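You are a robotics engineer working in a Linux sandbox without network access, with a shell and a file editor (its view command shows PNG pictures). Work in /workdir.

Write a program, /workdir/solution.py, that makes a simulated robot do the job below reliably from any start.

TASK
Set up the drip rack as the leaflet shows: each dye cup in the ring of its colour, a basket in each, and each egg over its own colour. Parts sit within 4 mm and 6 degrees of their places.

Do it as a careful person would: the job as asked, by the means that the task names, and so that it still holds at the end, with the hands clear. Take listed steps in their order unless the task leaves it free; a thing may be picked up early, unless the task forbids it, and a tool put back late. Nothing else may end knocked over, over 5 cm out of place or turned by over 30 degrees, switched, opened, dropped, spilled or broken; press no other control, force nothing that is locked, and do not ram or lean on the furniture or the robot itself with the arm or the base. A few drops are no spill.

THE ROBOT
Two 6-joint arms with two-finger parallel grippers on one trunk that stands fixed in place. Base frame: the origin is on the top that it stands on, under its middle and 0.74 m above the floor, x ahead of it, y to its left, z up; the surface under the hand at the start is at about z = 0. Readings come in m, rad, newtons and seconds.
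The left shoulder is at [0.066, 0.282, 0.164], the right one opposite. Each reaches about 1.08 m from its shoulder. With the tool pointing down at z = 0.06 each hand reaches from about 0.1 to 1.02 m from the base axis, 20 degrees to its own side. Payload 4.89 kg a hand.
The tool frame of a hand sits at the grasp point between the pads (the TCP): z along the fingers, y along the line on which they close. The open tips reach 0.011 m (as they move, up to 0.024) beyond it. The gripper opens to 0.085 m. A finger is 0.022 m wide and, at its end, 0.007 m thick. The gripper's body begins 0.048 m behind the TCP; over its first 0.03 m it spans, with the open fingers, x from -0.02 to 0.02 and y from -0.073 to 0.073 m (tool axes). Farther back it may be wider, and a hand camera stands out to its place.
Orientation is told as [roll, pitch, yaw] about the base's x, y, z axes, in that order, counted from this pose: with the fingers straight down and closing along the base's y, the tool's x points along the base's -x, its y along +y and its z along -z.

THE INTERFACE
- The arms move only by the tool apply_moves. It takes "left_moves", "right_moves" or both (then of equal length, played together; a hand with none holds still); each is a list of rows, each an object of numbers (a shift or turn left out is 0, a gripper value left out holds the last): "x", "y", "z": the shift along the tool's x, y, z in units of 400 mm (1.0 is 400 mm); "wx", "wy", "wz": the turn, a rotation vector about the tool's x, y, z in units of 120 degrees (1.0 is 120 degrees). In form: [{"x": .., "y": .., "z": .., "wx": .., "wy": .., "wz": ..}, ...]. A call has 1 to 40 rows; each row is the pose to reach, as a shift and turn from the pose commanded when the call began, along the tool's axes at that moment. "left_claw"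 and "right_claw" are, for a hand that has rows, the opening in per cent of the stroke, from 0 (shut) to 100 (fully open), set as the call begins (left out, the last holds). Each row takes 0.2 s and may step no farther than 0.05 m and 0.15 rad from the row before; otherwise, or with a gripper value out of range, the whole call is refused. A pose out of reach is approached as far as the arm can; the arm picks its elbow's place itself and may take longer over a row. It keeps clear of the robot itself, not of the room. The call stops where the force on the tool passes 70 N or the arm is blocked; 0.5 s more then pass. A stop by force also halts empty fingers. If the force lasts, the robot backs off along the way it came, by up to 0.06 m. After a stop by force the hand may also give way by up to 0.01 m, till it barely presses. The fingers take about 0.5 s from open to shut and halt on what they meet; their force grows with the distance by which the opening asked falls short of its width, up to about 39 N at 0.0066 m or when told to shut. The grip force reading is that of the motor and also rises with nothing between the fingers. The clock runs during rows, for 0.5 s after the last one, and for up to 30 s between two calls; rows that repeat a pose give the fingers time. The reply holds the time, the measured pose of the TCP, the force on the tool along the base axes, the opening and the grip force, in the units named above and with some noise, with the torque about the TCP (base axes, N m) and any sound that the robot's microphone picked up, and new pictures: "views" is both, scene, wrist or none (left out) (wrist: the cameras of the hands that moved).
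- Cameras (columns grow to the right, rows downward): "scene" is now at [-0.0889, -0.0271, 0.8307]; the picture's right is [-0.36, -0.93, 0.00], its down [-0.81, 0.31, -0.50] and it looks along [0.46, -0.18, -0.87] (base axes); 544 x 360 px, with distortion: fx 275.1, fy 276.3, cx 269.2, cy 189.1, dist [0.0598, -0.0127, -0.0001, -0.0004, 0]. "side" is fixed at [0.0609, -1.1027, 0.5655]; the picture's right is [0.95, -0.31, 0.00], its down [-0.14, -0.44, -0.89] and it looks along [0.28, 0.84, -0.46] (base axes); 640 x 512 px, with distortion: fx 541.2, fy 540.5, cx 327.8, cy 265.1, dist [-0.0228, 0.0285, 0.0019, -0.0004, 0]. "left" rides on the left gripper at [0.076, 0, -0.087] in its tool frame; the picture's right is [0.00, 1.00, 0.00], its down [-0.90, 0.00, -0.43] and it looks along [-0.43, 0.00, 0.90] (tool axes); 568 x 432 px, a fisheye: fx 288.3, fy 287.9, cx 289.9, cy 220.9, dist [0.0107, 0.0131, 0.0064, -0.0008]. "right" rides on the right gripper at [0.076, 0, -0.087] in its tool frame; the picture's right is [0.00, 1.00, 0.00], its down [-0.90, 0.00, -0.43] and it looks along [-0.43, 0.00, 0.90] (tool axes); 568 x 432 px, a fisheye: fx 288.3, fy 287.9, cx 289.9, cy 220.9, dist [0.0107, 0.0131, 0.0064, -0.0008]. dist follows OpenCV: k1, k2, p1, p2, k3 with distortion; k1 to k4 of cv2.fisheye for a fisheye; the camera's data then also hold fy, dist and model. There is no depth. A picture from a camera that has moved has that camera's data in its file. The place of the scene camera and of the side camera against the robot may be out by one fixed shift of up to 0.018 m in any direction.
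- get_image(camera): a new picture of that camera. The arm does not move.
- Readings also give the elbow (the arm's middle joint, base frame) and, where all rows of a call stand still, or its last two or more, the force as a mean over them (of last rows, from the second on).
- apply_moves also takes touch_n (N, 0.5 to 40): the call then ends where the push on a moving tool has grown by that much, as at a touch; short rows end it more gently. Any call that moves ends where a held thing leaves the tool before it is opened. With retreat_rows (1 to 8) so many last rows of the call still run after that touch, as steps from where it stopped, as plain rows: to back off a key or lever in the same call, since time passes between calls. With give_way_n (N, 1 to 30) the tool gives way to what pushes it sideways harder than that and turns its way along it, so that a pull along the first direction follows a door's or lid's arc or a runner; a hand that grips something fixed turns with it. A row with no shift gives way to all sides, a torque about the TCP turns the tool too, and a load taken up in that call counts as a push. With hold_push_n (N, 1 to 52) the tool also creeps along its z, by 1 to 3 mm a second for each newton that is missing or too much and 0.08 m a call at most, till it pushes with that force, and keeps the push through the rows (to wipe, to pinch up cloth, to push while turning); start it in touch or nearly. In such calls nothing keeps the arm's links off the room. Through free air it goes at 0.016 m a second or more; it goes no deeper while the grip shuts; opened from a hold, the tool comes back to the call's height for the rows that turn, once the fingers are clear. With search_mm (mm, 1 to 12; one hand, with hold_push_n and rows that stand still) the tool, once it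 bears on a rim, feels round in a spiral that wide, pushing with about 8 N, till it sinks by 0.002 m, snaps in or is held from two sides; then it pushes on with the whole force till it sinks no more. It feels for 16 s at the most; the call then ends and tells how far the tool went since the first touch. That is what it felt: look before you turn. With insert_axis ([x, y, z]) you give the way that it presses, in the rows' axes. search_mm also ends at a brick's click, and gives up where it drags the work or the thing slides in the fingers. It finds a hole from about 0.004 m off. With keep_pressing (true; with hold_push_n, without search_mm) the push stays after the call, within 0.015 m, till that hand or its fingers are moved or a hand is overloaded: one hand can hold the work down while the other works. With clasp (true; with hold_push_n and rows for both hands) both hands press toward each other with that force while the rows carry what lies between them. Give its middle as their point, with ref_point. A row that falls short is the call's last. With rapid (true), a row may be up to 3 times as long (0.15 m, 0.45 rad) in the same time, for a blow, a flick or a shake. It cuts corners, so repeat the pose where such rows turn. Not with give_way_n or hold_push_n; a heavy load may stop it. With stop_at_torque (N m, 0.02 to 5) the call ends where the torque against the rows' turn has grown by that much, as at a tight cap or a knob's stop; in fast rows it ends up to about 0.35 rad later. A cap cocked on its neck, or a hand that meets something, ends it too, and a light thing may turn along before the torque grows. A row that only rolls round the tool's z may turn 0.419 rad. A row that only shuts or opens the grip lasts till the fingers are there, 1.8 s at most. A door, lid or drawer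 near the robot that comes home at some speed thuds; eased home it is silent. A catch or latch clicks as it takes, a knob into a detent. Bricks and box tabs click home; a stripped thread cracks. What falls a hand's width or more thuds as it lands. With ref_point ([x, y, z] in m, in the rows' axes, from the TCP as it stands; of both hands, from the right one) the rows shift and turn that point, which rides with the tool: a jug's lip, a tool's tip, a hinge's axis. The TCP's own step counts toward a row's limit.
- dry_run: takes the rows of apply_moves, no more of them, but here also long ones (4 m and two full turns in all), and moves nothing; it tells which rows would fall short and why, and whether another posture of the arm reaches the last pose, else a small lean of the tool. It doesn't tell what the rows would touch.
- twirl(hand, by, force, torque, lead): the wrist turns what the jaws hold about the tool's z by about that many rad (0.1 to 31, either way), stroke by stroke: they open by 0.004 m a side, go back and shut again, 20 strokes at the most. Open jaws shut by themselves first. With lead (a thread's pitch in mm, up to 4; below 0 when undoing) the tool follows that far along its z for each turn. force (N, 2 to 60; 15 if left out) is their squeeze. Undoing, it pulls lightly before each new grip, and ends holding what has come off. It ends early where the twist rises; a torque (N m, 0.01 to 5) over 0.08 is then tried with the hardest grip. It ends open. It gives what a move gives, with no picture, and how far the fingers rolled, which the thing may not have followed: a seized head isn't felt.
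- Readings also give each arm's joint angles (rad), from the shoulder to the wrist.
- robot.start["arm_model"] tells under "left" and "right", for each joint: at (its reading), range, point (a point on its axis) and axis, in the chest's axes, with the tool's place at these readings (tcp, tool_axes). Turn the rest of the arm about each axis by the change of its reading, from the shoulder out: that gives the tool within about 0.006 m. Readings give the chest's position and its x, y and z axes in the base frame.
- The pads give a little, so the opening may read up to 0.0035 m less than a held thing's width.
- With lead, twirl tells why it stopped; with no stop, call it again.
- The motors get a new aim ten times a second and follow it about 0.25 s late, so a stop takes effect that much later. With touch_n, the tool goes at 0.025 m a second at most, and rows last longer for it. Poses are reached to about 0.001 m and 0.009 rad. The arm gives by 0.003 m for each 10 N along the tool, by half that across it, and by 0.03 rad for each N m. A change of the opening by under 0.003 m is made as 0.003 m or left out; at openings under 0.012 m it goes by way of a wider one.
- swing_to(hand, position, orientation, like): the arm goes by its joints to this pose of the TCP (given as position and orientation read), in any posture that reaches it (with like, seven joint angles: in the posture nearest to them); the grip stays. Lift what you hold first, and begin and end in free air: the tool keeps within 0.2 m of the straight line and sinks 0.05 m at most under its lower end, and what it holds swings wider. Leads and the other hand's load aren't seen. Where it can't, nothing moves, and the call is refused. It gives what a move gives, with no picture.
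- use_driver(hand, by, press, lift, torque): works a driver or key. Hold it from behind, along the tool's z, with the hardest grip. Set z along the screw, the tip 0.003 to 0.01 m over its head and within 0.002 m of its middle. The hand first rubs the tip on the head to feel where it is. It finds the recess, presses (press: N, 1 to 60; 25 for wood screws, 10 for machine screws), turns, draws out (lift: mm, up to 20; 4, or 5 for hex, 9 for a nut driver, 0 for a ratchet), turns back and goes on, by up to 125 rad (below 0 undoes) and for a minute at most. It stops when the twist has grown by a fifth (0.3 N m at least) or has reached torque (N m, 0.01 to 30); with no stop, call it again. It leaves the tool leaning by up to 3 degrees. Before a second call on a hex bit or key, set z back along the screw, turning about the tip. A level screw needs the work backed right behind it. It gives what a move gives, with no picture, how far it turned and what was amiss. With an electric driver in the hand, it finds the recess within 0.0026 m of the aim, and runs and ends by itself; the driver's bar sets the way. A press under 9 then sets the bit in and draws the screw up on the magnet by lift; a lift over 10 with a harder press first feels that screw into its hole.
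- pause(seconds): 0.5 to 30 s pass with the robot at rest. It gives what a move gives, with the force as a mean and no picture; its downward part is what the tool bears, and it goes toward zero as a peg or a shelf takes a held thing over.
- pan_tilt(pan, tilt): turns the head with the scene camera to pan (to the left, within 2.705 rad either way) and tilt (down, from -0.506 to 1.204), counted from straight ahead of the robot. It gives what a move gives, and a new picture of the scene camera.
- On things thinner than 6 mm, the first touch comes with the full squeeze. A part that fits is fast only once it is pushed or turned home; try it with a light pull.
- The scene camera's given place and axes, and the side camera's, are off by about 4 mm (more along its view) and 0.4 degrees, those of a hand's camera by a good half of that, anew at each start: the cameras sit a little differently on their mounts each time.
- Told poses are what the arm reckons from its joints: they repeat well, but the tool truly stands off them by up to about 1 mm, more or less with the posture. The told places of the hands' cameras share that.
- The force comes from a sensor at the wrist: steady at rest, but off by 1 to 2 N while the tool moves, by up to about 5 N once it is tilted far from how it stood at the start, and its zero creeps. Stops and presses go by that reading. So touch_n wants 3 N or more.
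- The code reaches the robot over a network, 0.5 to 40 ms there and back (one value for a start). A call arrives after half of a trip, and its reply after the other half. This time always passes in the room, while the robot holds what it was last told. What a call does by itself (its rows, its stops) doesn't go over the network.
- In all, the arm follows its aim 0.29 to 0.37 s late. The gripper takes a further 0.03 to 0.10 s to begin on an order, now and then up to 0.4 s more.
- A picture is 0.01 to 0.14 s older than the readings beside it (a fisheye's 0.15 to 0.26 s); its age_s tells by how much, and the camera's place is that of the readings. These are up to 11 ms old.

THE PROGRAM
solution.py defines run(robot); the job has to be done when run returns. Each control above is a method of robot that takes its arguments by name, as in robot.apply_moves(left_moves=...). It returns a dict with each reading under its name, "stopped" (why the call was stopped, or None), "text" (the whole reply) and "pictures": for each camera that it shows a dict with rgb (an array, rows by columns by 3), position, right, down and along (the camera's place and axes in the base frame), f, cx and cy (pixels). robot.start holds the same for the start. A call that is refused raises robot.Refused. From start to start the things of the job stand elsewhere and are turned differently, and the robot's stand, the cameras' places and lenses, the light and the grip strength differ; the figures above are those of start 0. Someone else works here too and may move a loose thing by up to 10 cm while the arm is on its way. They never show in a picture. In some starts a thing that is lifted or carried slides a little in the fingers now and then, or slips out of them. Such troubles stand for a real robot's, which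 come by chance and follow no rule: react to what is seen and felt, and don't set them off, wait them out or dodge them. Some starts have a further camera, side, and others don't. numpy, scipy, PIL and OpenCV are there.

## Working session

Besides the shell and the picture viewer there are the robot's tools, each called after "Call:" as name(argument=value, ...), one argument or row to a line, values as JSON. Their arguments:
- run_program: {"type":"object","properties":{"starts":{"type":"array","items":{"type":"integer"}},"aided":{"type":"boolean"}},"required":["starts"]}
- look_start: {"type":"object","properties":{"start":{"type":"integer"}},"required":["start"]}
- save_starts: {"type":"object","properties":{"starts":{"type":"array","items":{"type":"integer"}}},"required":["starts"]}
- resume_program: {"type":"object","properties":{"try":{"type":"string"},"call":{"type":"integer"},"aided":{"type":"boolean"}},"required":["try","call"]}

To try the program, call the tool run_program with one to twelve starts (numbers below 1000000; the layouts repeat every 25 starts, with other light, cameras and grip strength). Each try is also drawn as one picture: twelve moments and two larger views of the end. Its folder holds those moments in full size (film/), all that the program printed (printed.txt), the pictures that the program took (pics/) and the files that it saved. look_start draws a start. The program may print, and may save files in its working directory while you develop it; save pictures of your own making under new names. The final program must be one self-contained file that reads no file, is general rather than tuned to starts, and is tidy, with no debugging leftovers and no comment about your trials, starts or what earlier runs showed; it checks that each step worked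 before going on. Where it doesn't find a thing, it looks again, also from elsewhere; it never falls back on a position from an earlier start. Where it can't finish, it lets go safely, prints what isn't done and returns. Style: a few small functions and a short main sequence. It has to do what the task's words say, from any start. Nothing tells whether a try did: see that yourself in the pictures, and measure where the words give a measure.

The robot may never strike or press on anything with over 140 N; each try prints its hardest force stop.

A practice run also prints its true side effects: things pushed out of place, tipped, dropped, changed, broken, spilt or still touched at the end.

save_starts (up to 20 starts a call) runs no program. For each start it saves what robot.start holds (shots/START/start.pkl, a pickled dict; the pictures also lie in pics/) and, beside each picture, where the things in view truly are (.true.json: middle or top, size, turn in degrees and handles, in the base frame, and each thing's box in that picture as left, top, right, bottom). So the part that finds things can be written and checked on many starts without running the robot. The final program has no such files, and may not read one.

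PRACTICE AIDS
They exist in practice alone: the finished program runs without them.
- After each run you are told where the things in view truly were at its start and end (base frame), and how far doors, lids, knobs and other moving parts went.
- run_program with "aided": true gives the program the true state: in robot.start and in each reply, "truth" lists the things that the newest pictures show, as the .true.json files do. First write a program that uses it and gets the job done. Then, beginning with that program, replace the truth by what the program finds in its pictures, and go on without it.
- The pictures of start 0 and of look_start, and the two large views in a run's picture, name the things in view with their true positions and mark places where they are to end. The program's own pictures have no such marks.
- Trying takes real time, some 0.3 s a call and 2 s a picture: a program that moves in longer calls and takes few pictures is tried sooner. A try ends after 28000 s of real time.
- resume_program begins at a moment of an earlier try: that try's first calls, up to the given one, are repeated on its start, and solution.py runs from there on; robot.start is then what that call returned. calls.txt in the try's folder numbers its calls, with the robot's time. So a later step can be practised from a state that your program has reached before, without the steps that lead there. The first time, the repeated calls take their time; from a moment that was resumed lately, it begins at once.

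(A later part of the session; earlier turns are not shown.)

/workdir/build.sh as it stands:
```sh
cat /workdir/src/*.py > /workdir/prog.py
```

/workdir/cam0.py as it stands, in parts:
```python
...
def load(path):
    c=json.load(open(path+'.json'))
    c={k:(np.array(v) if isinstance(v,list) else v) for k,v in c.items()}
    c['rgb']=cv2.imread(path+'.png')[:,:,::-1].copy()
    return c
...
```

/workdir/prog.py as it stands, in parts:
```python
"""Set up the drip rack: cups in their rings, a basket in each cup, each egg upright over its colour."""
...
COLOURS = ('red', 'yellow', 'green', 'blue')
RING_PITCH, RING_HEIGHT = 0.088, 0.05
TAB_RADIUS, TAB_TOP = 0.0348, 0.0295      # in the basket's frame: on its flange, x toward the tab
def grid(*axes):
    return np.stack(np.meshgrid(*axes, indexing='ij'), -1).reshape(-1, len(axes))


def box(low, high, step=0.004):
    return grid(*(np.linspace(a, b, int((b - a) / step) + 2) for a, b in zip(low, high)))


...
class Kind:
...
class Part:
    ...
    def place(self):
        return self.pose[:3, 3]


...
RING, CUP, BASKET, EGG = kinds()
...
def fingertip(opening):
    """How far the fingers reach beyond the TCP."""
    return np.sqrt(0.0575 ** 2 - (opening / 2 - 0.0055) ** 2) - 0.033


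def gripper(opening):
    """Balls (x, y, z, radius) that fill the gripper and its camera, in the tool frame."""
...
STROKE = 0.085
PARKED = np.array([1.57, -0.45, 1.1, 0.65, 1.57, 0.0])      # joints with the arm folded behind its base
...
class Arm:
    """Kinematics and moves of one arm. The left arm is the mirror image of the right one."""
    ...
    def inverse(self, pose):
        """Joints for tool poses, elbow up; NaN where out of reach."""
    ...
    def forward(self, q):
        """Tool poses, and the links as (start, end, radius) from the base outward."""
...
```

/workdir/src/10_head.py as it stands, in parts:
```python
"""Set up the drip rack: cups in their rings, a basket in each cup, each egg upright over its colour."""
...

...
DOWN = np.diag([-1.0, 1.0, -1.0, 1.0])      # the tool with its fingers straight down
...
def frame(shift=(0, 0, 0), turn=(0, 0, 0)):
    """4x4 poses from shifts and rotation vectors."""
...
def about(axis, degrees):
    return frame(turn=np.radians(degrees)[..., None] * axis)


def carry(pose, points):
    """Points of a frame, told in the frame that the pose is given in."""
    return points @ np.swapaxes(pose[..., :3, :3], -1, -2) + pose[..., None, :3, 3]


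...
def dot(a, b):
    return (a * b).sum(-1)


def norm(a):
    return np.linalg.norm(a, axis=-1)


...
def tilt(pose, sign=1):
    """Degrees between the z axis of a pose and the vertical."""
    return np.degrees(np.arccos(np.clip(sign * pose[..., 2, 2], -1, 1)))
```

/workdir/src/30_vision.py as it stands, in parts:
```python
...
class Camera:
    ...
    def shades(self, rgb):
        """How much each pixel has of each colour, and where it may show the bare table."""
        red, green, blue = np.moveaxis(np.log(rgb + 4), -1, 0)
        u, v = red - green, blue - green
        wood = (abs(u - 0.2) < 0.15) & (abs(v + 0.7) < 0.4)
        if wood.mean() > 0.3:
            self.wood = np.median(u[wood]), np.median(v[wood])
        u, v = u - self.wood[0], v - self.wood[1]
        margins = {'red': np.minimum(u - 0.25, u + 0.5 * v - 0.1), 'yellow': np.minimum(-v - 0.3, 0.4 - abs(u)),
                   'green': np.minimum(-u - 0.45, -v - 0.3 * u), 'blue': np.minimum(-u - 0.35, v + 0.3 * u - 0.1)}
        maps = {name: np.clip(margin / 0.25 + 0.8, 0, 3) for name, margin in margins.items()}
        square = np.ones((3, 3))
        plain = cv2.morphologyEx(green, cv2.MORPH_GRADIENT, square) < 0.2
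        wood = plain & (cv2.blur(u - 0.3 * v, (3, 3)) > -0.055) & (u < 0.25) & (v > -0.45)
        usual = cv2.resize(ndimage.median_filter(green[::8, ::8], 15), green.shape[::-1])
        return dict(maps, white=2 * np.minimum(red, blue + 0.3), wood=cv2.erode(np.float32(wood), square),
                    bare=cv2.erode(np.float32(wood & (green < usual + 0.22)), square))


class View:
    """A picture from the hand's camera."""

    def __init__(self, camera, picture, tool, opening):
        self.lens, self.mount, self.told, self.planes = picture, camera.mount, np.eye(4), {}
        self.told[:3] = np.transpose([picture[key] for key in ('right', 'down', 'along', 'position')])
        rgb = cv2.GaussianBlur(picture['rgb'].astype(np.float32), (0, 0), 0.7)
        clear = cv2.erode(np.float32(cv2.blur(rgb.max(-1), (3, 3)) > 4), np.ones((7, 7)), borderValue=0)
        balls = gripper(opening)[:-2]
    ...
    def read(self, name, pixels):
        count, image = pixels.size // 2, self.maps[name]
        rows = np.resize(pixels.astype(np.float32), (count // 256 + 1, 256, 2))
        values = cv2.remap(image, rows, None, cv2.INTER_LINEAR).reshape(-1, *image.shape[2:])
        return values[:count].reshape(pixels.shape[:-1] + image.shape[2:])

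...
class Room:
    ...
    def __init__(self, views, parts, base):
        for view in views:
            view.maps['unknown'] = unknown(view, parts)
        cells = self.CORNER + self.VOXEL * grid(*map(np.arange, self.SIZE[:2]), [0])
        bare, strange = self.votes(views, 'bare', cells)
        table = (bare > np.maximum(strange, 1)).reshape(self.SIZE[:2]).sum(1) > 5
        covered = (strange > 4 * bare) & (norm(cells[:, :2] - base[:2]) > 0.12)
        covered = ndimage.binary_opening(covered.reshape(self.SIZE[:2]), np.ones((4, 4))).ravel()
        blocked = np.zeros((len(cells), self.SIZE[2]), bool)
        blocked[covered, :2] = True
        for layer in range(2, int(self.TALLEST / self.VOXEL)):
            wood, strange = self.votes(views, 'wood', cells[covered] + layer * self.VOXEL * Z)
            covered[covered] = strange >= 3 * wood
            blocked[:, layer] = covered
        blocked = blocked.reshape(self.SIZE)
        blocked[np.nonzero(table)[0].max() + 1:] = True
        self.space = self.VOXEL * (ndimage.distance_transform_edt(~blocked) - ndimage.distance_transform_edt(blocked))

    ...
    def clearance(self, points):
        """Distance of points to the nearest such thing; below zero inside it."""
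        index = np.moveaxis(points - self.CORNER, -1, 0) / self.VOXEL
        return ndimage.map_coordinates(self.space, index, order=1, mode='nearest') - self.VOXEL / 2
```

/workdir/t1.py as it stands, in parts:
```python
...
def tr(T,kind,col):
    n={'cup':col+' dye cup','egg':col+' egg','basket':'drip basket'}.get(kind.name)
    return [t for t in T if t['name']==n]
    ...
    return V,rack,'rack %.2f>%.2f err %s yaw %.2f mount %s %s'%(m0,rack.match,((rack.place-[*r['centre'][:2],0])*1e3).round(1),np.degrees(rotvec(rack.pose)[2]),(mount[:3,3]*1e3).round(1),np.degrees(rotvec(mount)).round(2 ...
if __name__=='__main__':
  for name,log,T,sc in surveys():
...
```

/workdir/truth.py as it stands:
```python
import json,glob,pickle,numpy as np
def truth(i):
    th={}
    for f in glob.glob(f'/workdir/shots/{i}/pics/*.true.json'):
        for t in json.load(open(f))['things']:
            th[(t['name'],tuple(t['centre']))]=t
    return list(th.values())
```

View /workdir/tmp/a.png

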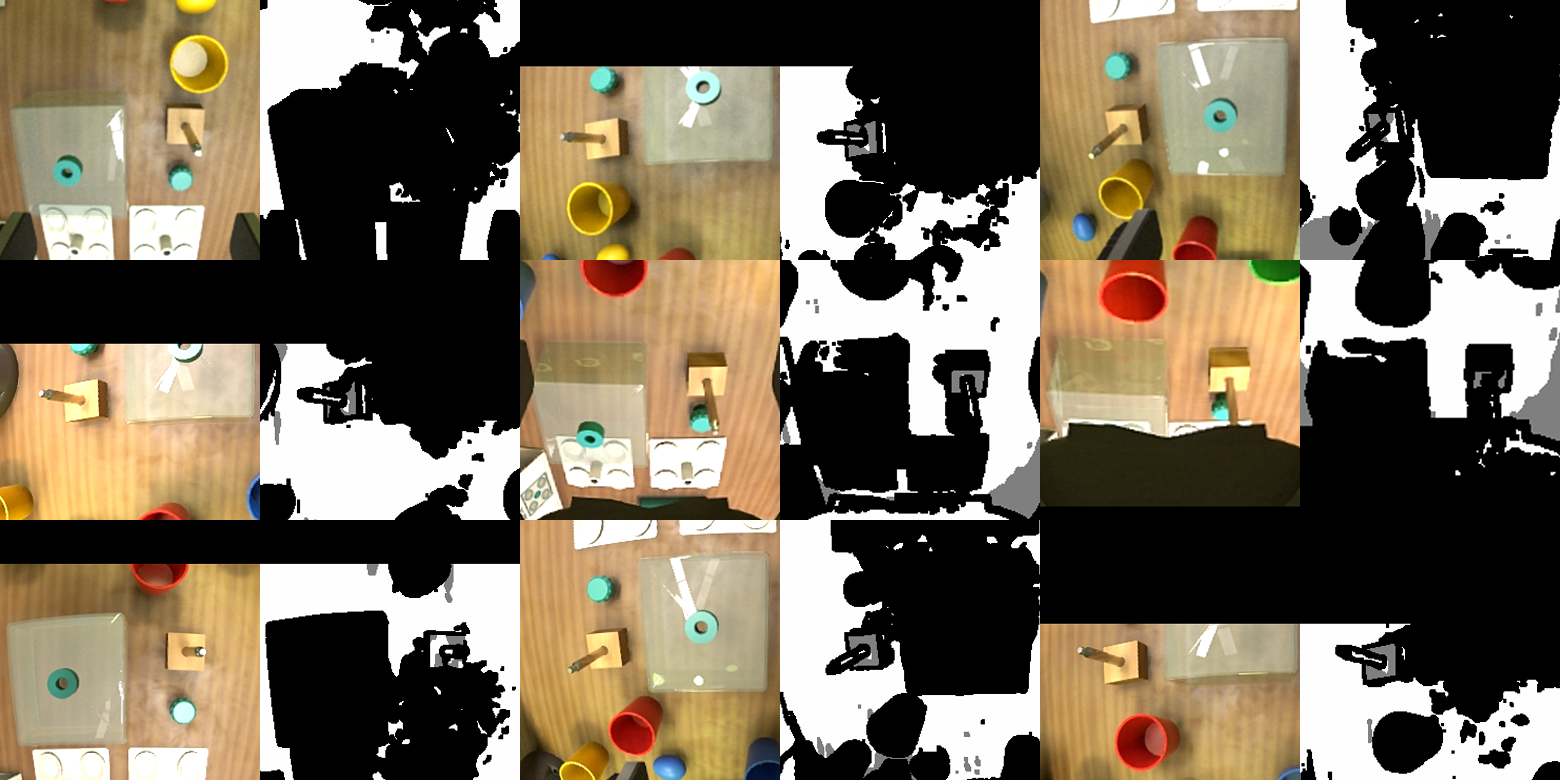

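```bash
cd /workdir; python - <<'E'
s=open('/workdir/src/30_vision.py').read()
a=s.index('        square = np.ones((3, 3))');b=s.index('class View:')
s=s[:a]+'''        plain = cv2.morphologyEx(green, cv2.MORPH_GRADIENT, np.ones((3, 3))) < 0.2
        wood = plain & (cv2.blur(u - 0.3 * v, (3, 3)) > -0.055) & (u < 0.25) & (v > -0.45)
        usual = cv2.resize(ndimage.median_filter(green[::8, ::8], 15), green.shape[::-1])
        for name, mask in (('wood', wood), ('bare', wood & (green < usual + 0.22))):
            maps[name] = cv2.dilate(cv2.erode(np.float32(mask), np.ones((11, 11))), np.ones((9, 9)))
        return dict(maps, white=2 * np.minimum(red, blue + 0.3))


'''+s[b:]
s=s.replace("covered = (strange > 4 * bare)","covered = (strange > 3 * bare)")
open('/workdir/src/30_vision.py','w').write(s)
E
cat > src/40_plan.py <<'E'
# ---------------------------------------------------------------- planning

LIFT = 0.15     # how far the hand stays above a grip on its way
POLE = (np.array([-0.06, 0, 0]), np.array([-0.1, 0, 0.85]), 0.04)      # carries the robot's head


@dataclass(eq=False)
class Grip:
    pose: np.ndarray    # of the tool, in the part's frame
    width: float        # of the part between the pads
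    opening: float      # before and after
    cost: float
    group: tuple        # grips of one group differ only by a spin about the part's axis
    final: bool         # exact enough to put the part in the rack

    @cached_property
    def balls(self):
        return np.r_[gripper(self.opening), gripper(self.width)[:6], gripper(self.width)[:6] * [1, -1, 1, 1]]


def grips(kind, point, depth, width, opening, spins, cost=0.0, corner=0.0, axes=np.eye(4), final=True):
    """Grips at all leans on a point of a part, so deep between the pads, that clear the part itself."""
    found, skin, balls = [], cKDTree(kind.skin), gripper(opening)
    for lean in range(-180, 180, 15):
        contact = frame((corner * np.sign(lean), 0, depth - fingertip(width)))
        for spin in spins:
            pose = frame(point) @ about(Z, spin) @ axes @ about(Y, lean) @ DOWN @ contact
            if (skin.query(carry(pose, balls[:, :3]))[0] > balls[:, 3] + 0.002).all():
                found.append(Grip(pose, width, opening, cost, (width, lean, spin * (kind is BASKET)), final))
    return found


SPINS = range(0, 360, 15)
GRIPS = {CUP: grips(CUP, 0.0345 * Z, 0.017, 0.0675, STROKE, SPINS),
         BASKET: grips(BASKET, (TAB_RADIUS, 0, TAB_TOP - 0.01), 0.012, 0.003, 0.026, (90, 270))
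         + grips(BASKET, -0.001 * Z, 0.01, 0.075, STROKE, SPINS, 2, final=False),
         EGG: grips(EGG, 0 * Z, 0.006, 0.0425, 0.064, SPINS, corner=0.005)
         + grips(EGG, 0 * Z, 0.012, 0.055, 0.072, [0], 4, axes=about(X, 90), final=False)}


def to_link(points, start, end, radius):
    start, axis = start[..., None, :], (end - start)[..., None, :]
    return norm(points - start - np.clip(dot(points - start, axis) / dot(axis, axis), 0, 1)[..., None] * axis) - radius


def beads(links):
    """Centres and radii of balls along links."""
    centres = [start + share * (end - start) for start, end, _ in links for share in np.linspace(0, 1, 6)]
    return np.stack(centres, -2), np.repeat([link[2] for link in links], 6)


def short_of(margin, clearance, scale):
    return (np.maximum(margin - clearance, 0) / scale) ** 2


def raised(pose, height):
    return frame(np.asarray(height)[..., None] * Z) @ pose


class Planner:
    """Weighs poses and ways of one arm against the robot itself, the known things and the rest of the room."""

    def __init__(self, arm, fixed, room=None, things=()):
        self.arm, self.room = arm, room
        self.fixed = [POLE, *fixed]
        self.things = cKDTree(np.concatenate([[-Z], *(carry(thing.pose, thing.kind.skin) for thing in things)]))

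    def hazard(self, tools, balls):
        """The cost of each tool pose; infinite where the arm can't be there or would touch something."""
        q = self.arm.inverse(tools)
        able, cost = ~np.isnan(q[:, 0]), np.full(len(tools), np.inf)
        if not able.any():
            return cost
        balls = np.broadcast_to(balls, (len(tools),) + balls.shape[-2:])[able]
        hand, sizes, links = carry(tools[able], balls[..., :3]), balls[..., 3], self.arm.forward(q[able])[1]
        (wrist, wrist_sizes), (upper, upper_sizes) = beads(links[5:]), beads(links[1:5])
        own = np.min([(to_link(hand, *link) - sizes).min(1) for link in links[:3] + links[4:5] + self.fixed]
                     + [(to_link(wrist, *link) - wrist_sizes).min(1) for link in links[:3] + self.fixed]
                     + [(to_link(upper, *link) - upper_sizes).min(1) for link in self.fixed], 0)
        near = (np.minimum(self.things.query(hand, distance_upper_bound=0.06)[0], hand[..., 2]) - sizes).min(1)
        cost[able] = np.where((own < 0.028) | (near < 0.0012), np.inf, short_of(0.05, own, 0.015) + short_of(0.008, near, 0.004))
        if self.room:
            free = np.c_[self.room.clearance(hand) - sizes, self.room.clearance(wrist) - wrist_sizes].min(1)
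            cost[able] += short_of(0.015, free, 0.007)
        return cost

    def effort(self, tools, balls):
        """The cost of coming straight down to each tool pose, and of leaving it."""
        balls = np.broadcast_to(balls, (len(tools),) + balls.shape[-2:])
        lean, askew = tilt(tools, -1), np.degrees(np.arcsin(np.clip(tools[:, 2, 1], -1, 1)))
        worst = np.where((lean < 63) & (abs(askew) < 25), 0, np.inf)
        for height in (0, LIFT, 0.012, 0.025, 0.04, 0.06, 0.09, 0.12):
            left = worst < np.inf
            worst[left] = np.maximum(worst[left], self.hazard(raised(tools[left], height), balls[left]))
        return worst + (lean / 40) ** 2 + (askew / 8) ** 2

    def efforts(self, kind, pose):
        return self.effort(pose @ np.array([grip.pose for grip in GRIPS[kind]]), np.array([grip.balls for grip in GRIPS[kind]]))

    def route(self, goal, balls):
        """The safest of several ways to a tool pose: back from the wall, across, and forward again."""
        ends, ways = np.array([self.arm.pose, goal]), []
        start, end = self.arm.joints, self.arm.inverse(goal)
        for front, floor in grid([0.8, 0.46, 0.38, 0.3], [0, 0.25, 0.36]):
            turns = ends.copy()
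            turns[:, 0, 3], turns[:, 2, 3] = np.minimum(ends[:, 0, 3], front), np.maximum(ends[:, 2, 3], floor)
            stops = np.r_[[start], self.arm.inverse(turns), [end]]
            stops[1:3, 5] = start[5], end[5]
            way = self.arm.forward(np.linspace(stops[:-1], stops[1:], 150, axis=1).reshape(-1, 6))[0]
            way[:, 0, 3] = np.minimum(way[:, 0, 3], np.repeat([ends[0, 0, 3], max(turns[:, 0, 3].max(), 0.36), goal[0, 3]], 150))
            if not np.isnan(stops).any() and (self.room or front < 0.5):
                hazards = self.hazard(way[::5], balls)
                ways.append((hazards.max() + hazards.mean() + 2 * norm(np.diff(way[:, :3, 3], axis=0)).sum(), way))
        return min(ways, key=lambda way: way[0], default=(np.inf, None))


def best_grip(kind, first, second, final):
    """Cost and grip for taking a part where its grips cost `first` and leaving it where they cost `second`."""
    least = {}
    for grip, cost in zip(GRIPS[kind], second):
        least[grip.group] = min(cost, least.get(grip.group, np.inf))
    costs = [cost + least[grip.group] + grip.cost if grip.final or not final else np.inf for grip, cost in zip(GRIPS[kind], first)]
    return min(costs), GRIPS[kind][np.argmin(costs)]


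E
sed -i 's/^from dataclasses import dataclass, replace/from dataclasses import dataclass, replace\nfrom functools import cached_property/' src/10_head.py; sh build.sh; python t7.py 540 661 688 400 620 649 > tmp/o1 2>&1 & python t7.py 426 452 479 508 566 594 > tmp/o2 2>&1; wait; cat tmp/o1 tmp/o2 | tail -3
```

```text
009_start508 12 16.704660415649414 2.485506772994995 0.72
009_start566 12 16.305115461349487 2.809842348098755 0.72
009_start594 12 16.134578943252563 2.890016555786133 0.72
```

View /workdir/tmp/h540.png

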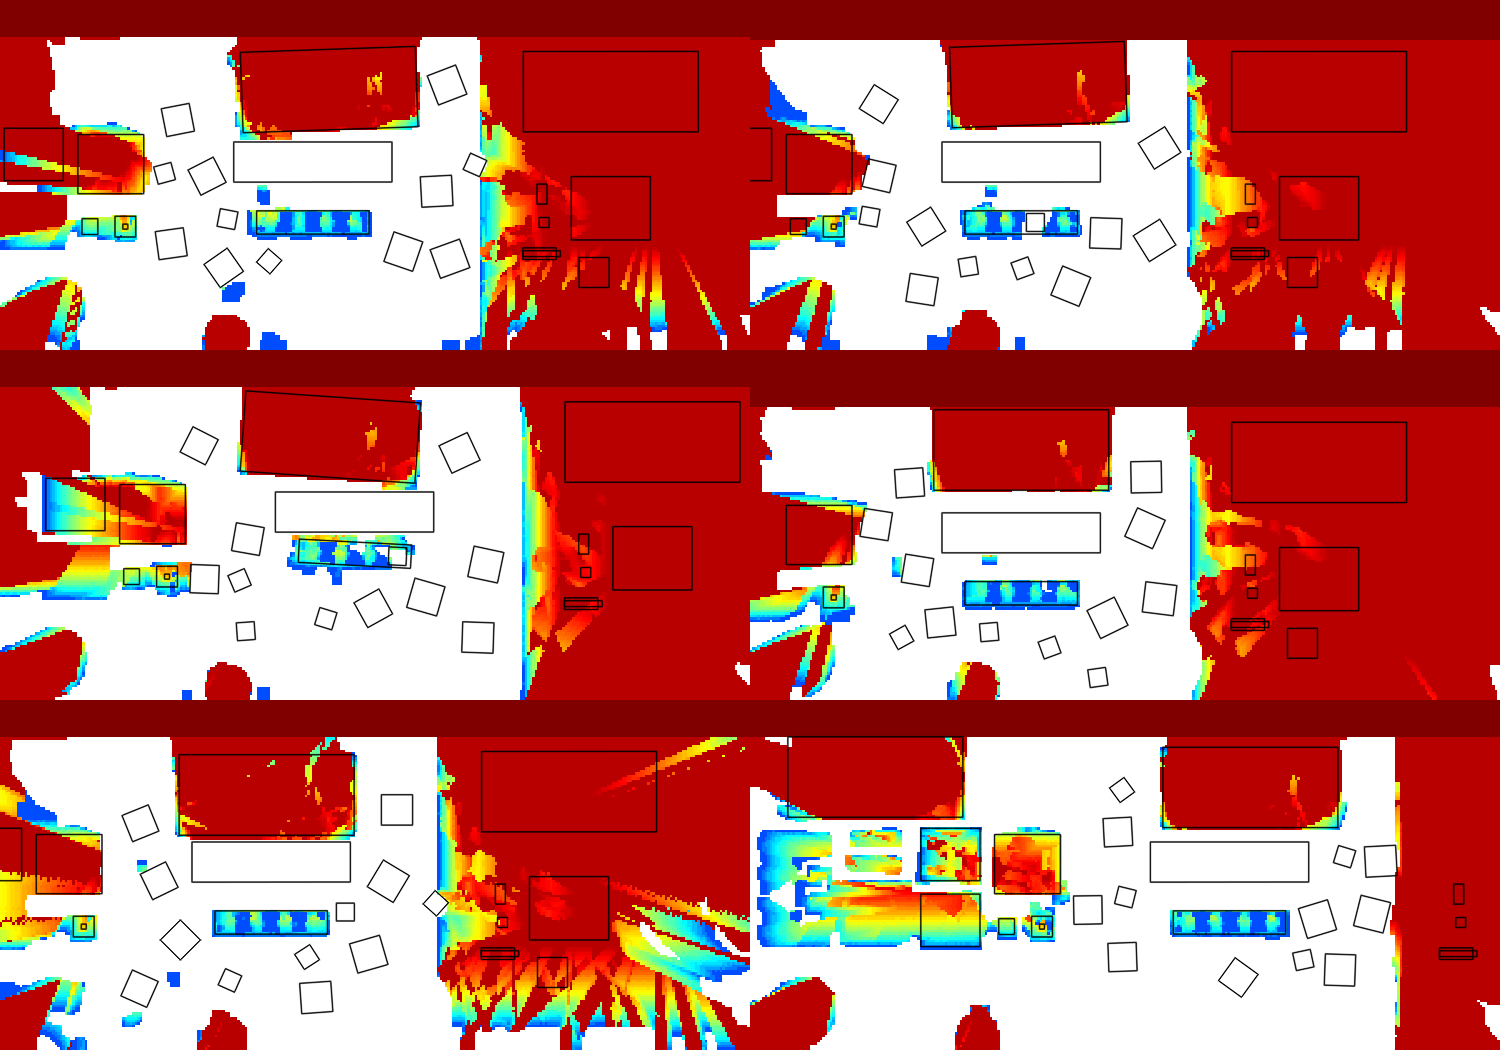

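```bash
cd /workdir; cat > t10.py <<'E'
import time;t0=time.time()
from prog import *
import pickle,sys
from truth import truth
print('import %.1f'%(time.time()-t0),{k.name:len(g) for k,g in GRIPS.items()})
class R0: start=pickle.load(open('shots/0/start.pkl','rb'))
A,L=Arm(R0,'right'),Arm(R0,'left')
lp,ll=L.forward(PARKED);fixed=ll+[(ll[-1][1],lp[:3,3],0.08)]
RK=Kind('rack',[],box((-0.048,-0.19,0.002),(0.048,0.19,RING_HEIGHT),0.008),(),[])
def layout(i):
    P=[];rack=None
    for t in truth(i):
        n=t['name'];c=np.array(t['centre']);yaw=[v for k,v in t.items() if 'yaw' in k or 'turn' in k][0]
        if n=='drip rack': rack=Part(RK,'',frame([*c[:2],0]))
        elif n=='drip basket': P.append(Part(BASKET,'white',frame([*c[:2],.0215])@about(Z,yaw+90)))
        elif n.split()[0] in COLOURS and n.endswith('cup'): P.append(Part(CUP,n.split()[0],frame([*c[:2],.0375])))
        elif n.split()[0] in COLOURS and n.endswith('egg'): P.append(Part(EGG,n.split()[0],frame([*c[:2],.035]) if c[2]>.03 else frame([*c[:2],.0215])@about(Z,yaw)@about(Y,90)))
    return rack,P
if __name__=='__main__':
  for i in range(25):
    rack,P=layout(i)
    if rack is None: rack=layout(i+25)[0]
    if rack is None: print(i,'no rack');continue
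    out=[];t0=time.time()
    for K in (CUP,BASKET,EGG):
        for k,p in enumerate([p for p in P if p.kind is K]):
            pl=Planner(A,fixed,None,[rack]+[o for o in P if o is not p])
            j=COLOURS.index(p.colour) if K is not BASKET else k
            seat=rack.pose@frame([0,.132-.088*j,K.seat])
            e1=pl.efforts(K,p.pose);e2=pl.efforts(K,raised(seat,0.008*(K is EGG)))
            c,g=best_grip(K,e1,e2,True)
            anyc=min(e+g.cost for e,g in zip(e1,GRIPS[K]))
            if c>4+3*(K is EGG): out.append('%s(%.2f,%.2f r%.2f) %.0f/%.0f'%(K.name[0],*p.place[:2],norm(p.place[:2]-A.base[:2]),c,anyc))
            p.pose=seat
    print(i,len(P),'%.0fs'%(time.time()-t0),*out)
E
python t10.py
```

```text
import 1.0 {'cup': 408, 'basket': 602, 'egg': 600}
0 12 6s e(0.41,-0.59 r0.39) inf/0
1 12 4s e(0.37,0.08 r0.59) inf/0 e(0.13,-0.07 r0.35) 9/0
2 12 5s
3 no rack
4 no rack
5 12 5s b(0.19,-0.38 r0.14) inf/4
6 12 5s e(0.26,-0.54 r0.24) inf/0 e(0.29,-0.41 r0.23) inf/0
7 no rack
8 no rack
9 12 5s b(0.24,-0.40 r0.18) inf/3
10 12 5s e(0.30,-0.29 r0.27) inf/0 e(0.18,-0.53 r0.17) inf/1
11 no rack
12 12 5s e(0.12,0.11 r0.53) inf/0
13 12 5s e(0.33,-0.35 r0.28) inf/0
14 12 5s b(0.15,-0.31 r0.14) 4/3 e(0.14,-0.14 r0.29) inf/0
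15 no rack
16 12 5s b(0.13,-0.29 r0.15) 4/3 e(0.15,-0.11 r0.33) 9/0 e(0.33,-0.02 r0.48) inf/4
17 12 5s
18 no rack
19 12 5s e(0.16,-0.29 r0.17) inf/1
20 12 4s b(0.21,-0.48 r0.16) inf/3 e(0.16,-0.24 r0.21) inf/0
21 12 5s
22 no rack
23 12 5s
24 12 5s b(0.21,-0.44 r0.15) inf/3 e(0.09,-0.17 r0.25) 9/0 e(0.02,-0.29 r0.14) inf/3
```

```bash
cd /workdir && ls && cat build.sh && cat src/10_head.py src/15_shapes.py
```

```text
__pycache__
base0.py
build.sh
cam0.py
data.py
kin0.py
m1.py
m2.py
m3.py
m4.py
m5.py
m6.py
pics
plotlay.py
prog.py
runs
shots
solution.py
src
start0
t1.py
t10.py
t2.py
t3.py
t4.py
t5.py
t6.py
t7.py
t8.py
t9.py
tmp
truth.py
viz.py
cat /workdir/src/*.py > /workdir/prog.py
"""Set up the drip rack: cups in their rings, a basket in each cup, each egg upright over its colour."""
from dataclasses import dataclass, replace
from functools import cached_property

import cv2
import numpy as np
from scipy import ndimage
from scipy.spatial import cKDTree
from scipy.spatial.transform import Rotation

X, Y, Z = np.eye(3)
DOWN = np.diag([-1.0, 1.0, -1.0, 1.0])      # the tool with its fingers straight down


# ---------------------------------------------------------------- frames

def frame(shift=(0, 0, 0), turn=(0, 0, 0)):
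    """4x4 poses from shifts and rotation vectors."""
    shift, turn = np.broadcast_arrays(np.asarray(shift, float), np.asarray(turn, float))
    pose = np.tile(np.eye(4), shift.shape[:-1] + (1, 1))
    pose[..., :3, :3] = Rotation.from_rotvec(turn.reshape(-1, 3).copy()).as_matrix().reshape(turn.shape + (3,))
    pose[..., :3, 3] = shift
    return pose


def about(axis, degrees):
    return frame(turn=np.radians(degrees)[..., None] * axis)


def carry(pose, points):
    """Points of a frame, told in the frame that the pose is given in."""
    return points @ np.swapaxes(pose[..., :3, :3], -1, -2) + pose[..., None, :3, 3]


def rotvec(pose):
    return Rotation.from_matrix(pose[..., :3, :3]).as_rotvec()


def dot(a, b):
    return (a * b).sum(-1)


def norm(a):
    return np.linalg.norm(a, axis=-1)


def unit(a):
    return a / (norm(a)[..., None] + 1e-12)


def tilt(pose, sign=1):
    """Degrees between the z axis of a pose and the vertical."""
    return np.degrees(np.arccos(np.clip(sign * pose[..., 2, 2], -1, 1)))


# ---------------------------------------------------------------- the things of the job

COLOURS = ('red', 'yellow', 'green', 'blue')
RING_PITCH, RING_HEIGHT = 0.088, 0.05
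TAB_RADIUS, TAB_TOP = 0.0348, 0.0295      # in the basket's frame: on its flange, x toward the tab


def grid(*axes):
    return np.stack(np.meshgrid(*axes, indexing='ij'), -1).reshape(-1, len(axes))


def box(low, high, step=0.004):
    return grid(*(np.linspace(a, b, int((b - a) / step) + 2) for a, b in zip(low, high)))


def lathe(radii, heights, count=60):
    """Points of a shape that is round about its z axis."""
    radii, heights = (np.reshape(a, (-1, 1, 1)) for a in np.broadcast_arrays(radii, heights))
    angles = np.linspace(0, 2 * np.pi, count, endpoint=False)[:, None]
    return (radii * (np.cos(angles) * X + np.sin(angles) * Y) + heights * Z).reshape(-1, 3)


def spun(pose, count):
    return about(Z, np.arange(count) * 360 / count) @ pose


@dataclass(eq=False)
class Kind:
    name: str
    outlines: list      # convex pieces: (points, 1 if the thing lies inside their outline, -1 if outside)
    skin: np.ndarray    # points all over it
    mark: tuple         # seen from above: height, inner and outer radius, radius at which it is surely past
    rests: np.ndarray   # the poses in which it stays put
    seat: float = 0.0   # height of its frame in the finished rack


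@dataclass(eq=False)
class Part:
    kind: Kind
    colour: str
    pose: np.ndarray
    match: float = 0.0      # how well the pictures bear it out, 0 to 1
    views: tuple = ()       # those that show it well

    @property
    def place(self):
        return self.pose[:3, 3]


def kinds():
    along = np.cos(np.linspace(0, np.pi, 31))
    egg = lathe(0.0212 * np.sqrt(1 - along ** 2) * (1 - 0.09 * along), 0.0277 * along)
    cup = lathe([0.027, 0.033, 0.034], [-0.0375, 0.035, 0.0378])
    tab = box((TAB_RADIUS - 0.0015, -0.01, 0), (TAB_RADIUS + 0.0015, 0.01, TAB_TOP))
    flange, foot = lathe(0.0375, [-0.0025, 0]), lathe(0.0145, -0.018)
    ring = lathe(0.0413, 0)
    lying = frame(0.0215 * Z) @ about(Y, 90)
    return (Kind('ring', [(ring, 1), (lathe(0.0315, 0), -1)], ring, (RING_HEIGHT, 0.0315, 0.0413, 0.046),
                 frame([RING_HEIGHT * Z])),
            Kind('cup', [(cup, 1)], lathe(np.linspace(0.028, 0.034, 16), np.linspace(-0.0375, 0.0375, 16)),
                 (0.045, 0, 0.03, 0.05), frame([0.0375 * Z]), 0.0555),
            Kind('basket', [(flange, 1), (lathe(0.026, 0), -1), (foot, -1), (tab, 1)],
                 np.r_[flange, tab, lathe([0.026, 0.03, 0.034, 0.029, 0.018], [0, 0, 0, -0.01, -0.0215])],
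                 (0.0215, 0.026, 0.0375, 0.042), frame([0.0215 * Z]), 0.096),
            Kind('egg', [(egg, 1)], egg, (0.025, 0, 0.018, 0.033),
                 np.r_[spun(lying, 6), frame(0.035 * Z) @ about(Y, np.array([0, 180]))], 0.1005))


RING, CUP, BASKET, EGG = kinds()
SPOKES = carry(spun(np.eye(4), 6), np.linspace((0.02, 0, -0.017), (0.025, 0, -0.009), 4)).reshape(-1, 3)
TAB_EDGE = np.linspace((TAB_RADIUS, -0.007, TAB_TOP), (TAB_RADIUS, 0.007, TAB_TOP), 5)


def fingertip(opening):
    """How far the fingers reach beyond the TCP."""
    return np.sqrt(0.0575 ** 2 - (opening / 2 - 0.0055) ** 2) - 0.033


def gripper(opening):
    """Balls (x, y, z, radius) that fill the gripper and its camera, in the tool frame."""
    finger = np.r_[grid([-0.01, 0, 0.01], [0.001, 0.006], [-0.001], [0.001]),
                   grid([-0.007, 0, 0.007], [0.0035], [-0.006, -0.013], [0.004]),
                   grid([-0.005, 0.005], [0.007], [-0.022, -0.032], [0.007]),
                   [[0, 0.012, -0.043, 0.014], [0, 0.015, -0.057, 0.017], [0, 0.012, -0.075, 0.021]]]
    side = np.r_[finger + [0, opening / 2, fingertip(opening), 0],
                 [[0, 0.012, -0.068, 0.021], [0, 0.03, -0.08, 0.024], [0, 0.02, -0.1, 0.032]]]
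    return np.r_[side, side * [1, -1, 1, 1], [[0, 0, -0.125, 0.042], [0.05, 0, -0.11, 0.02], [0.076, 0, -0.087, 0.027]]]
```

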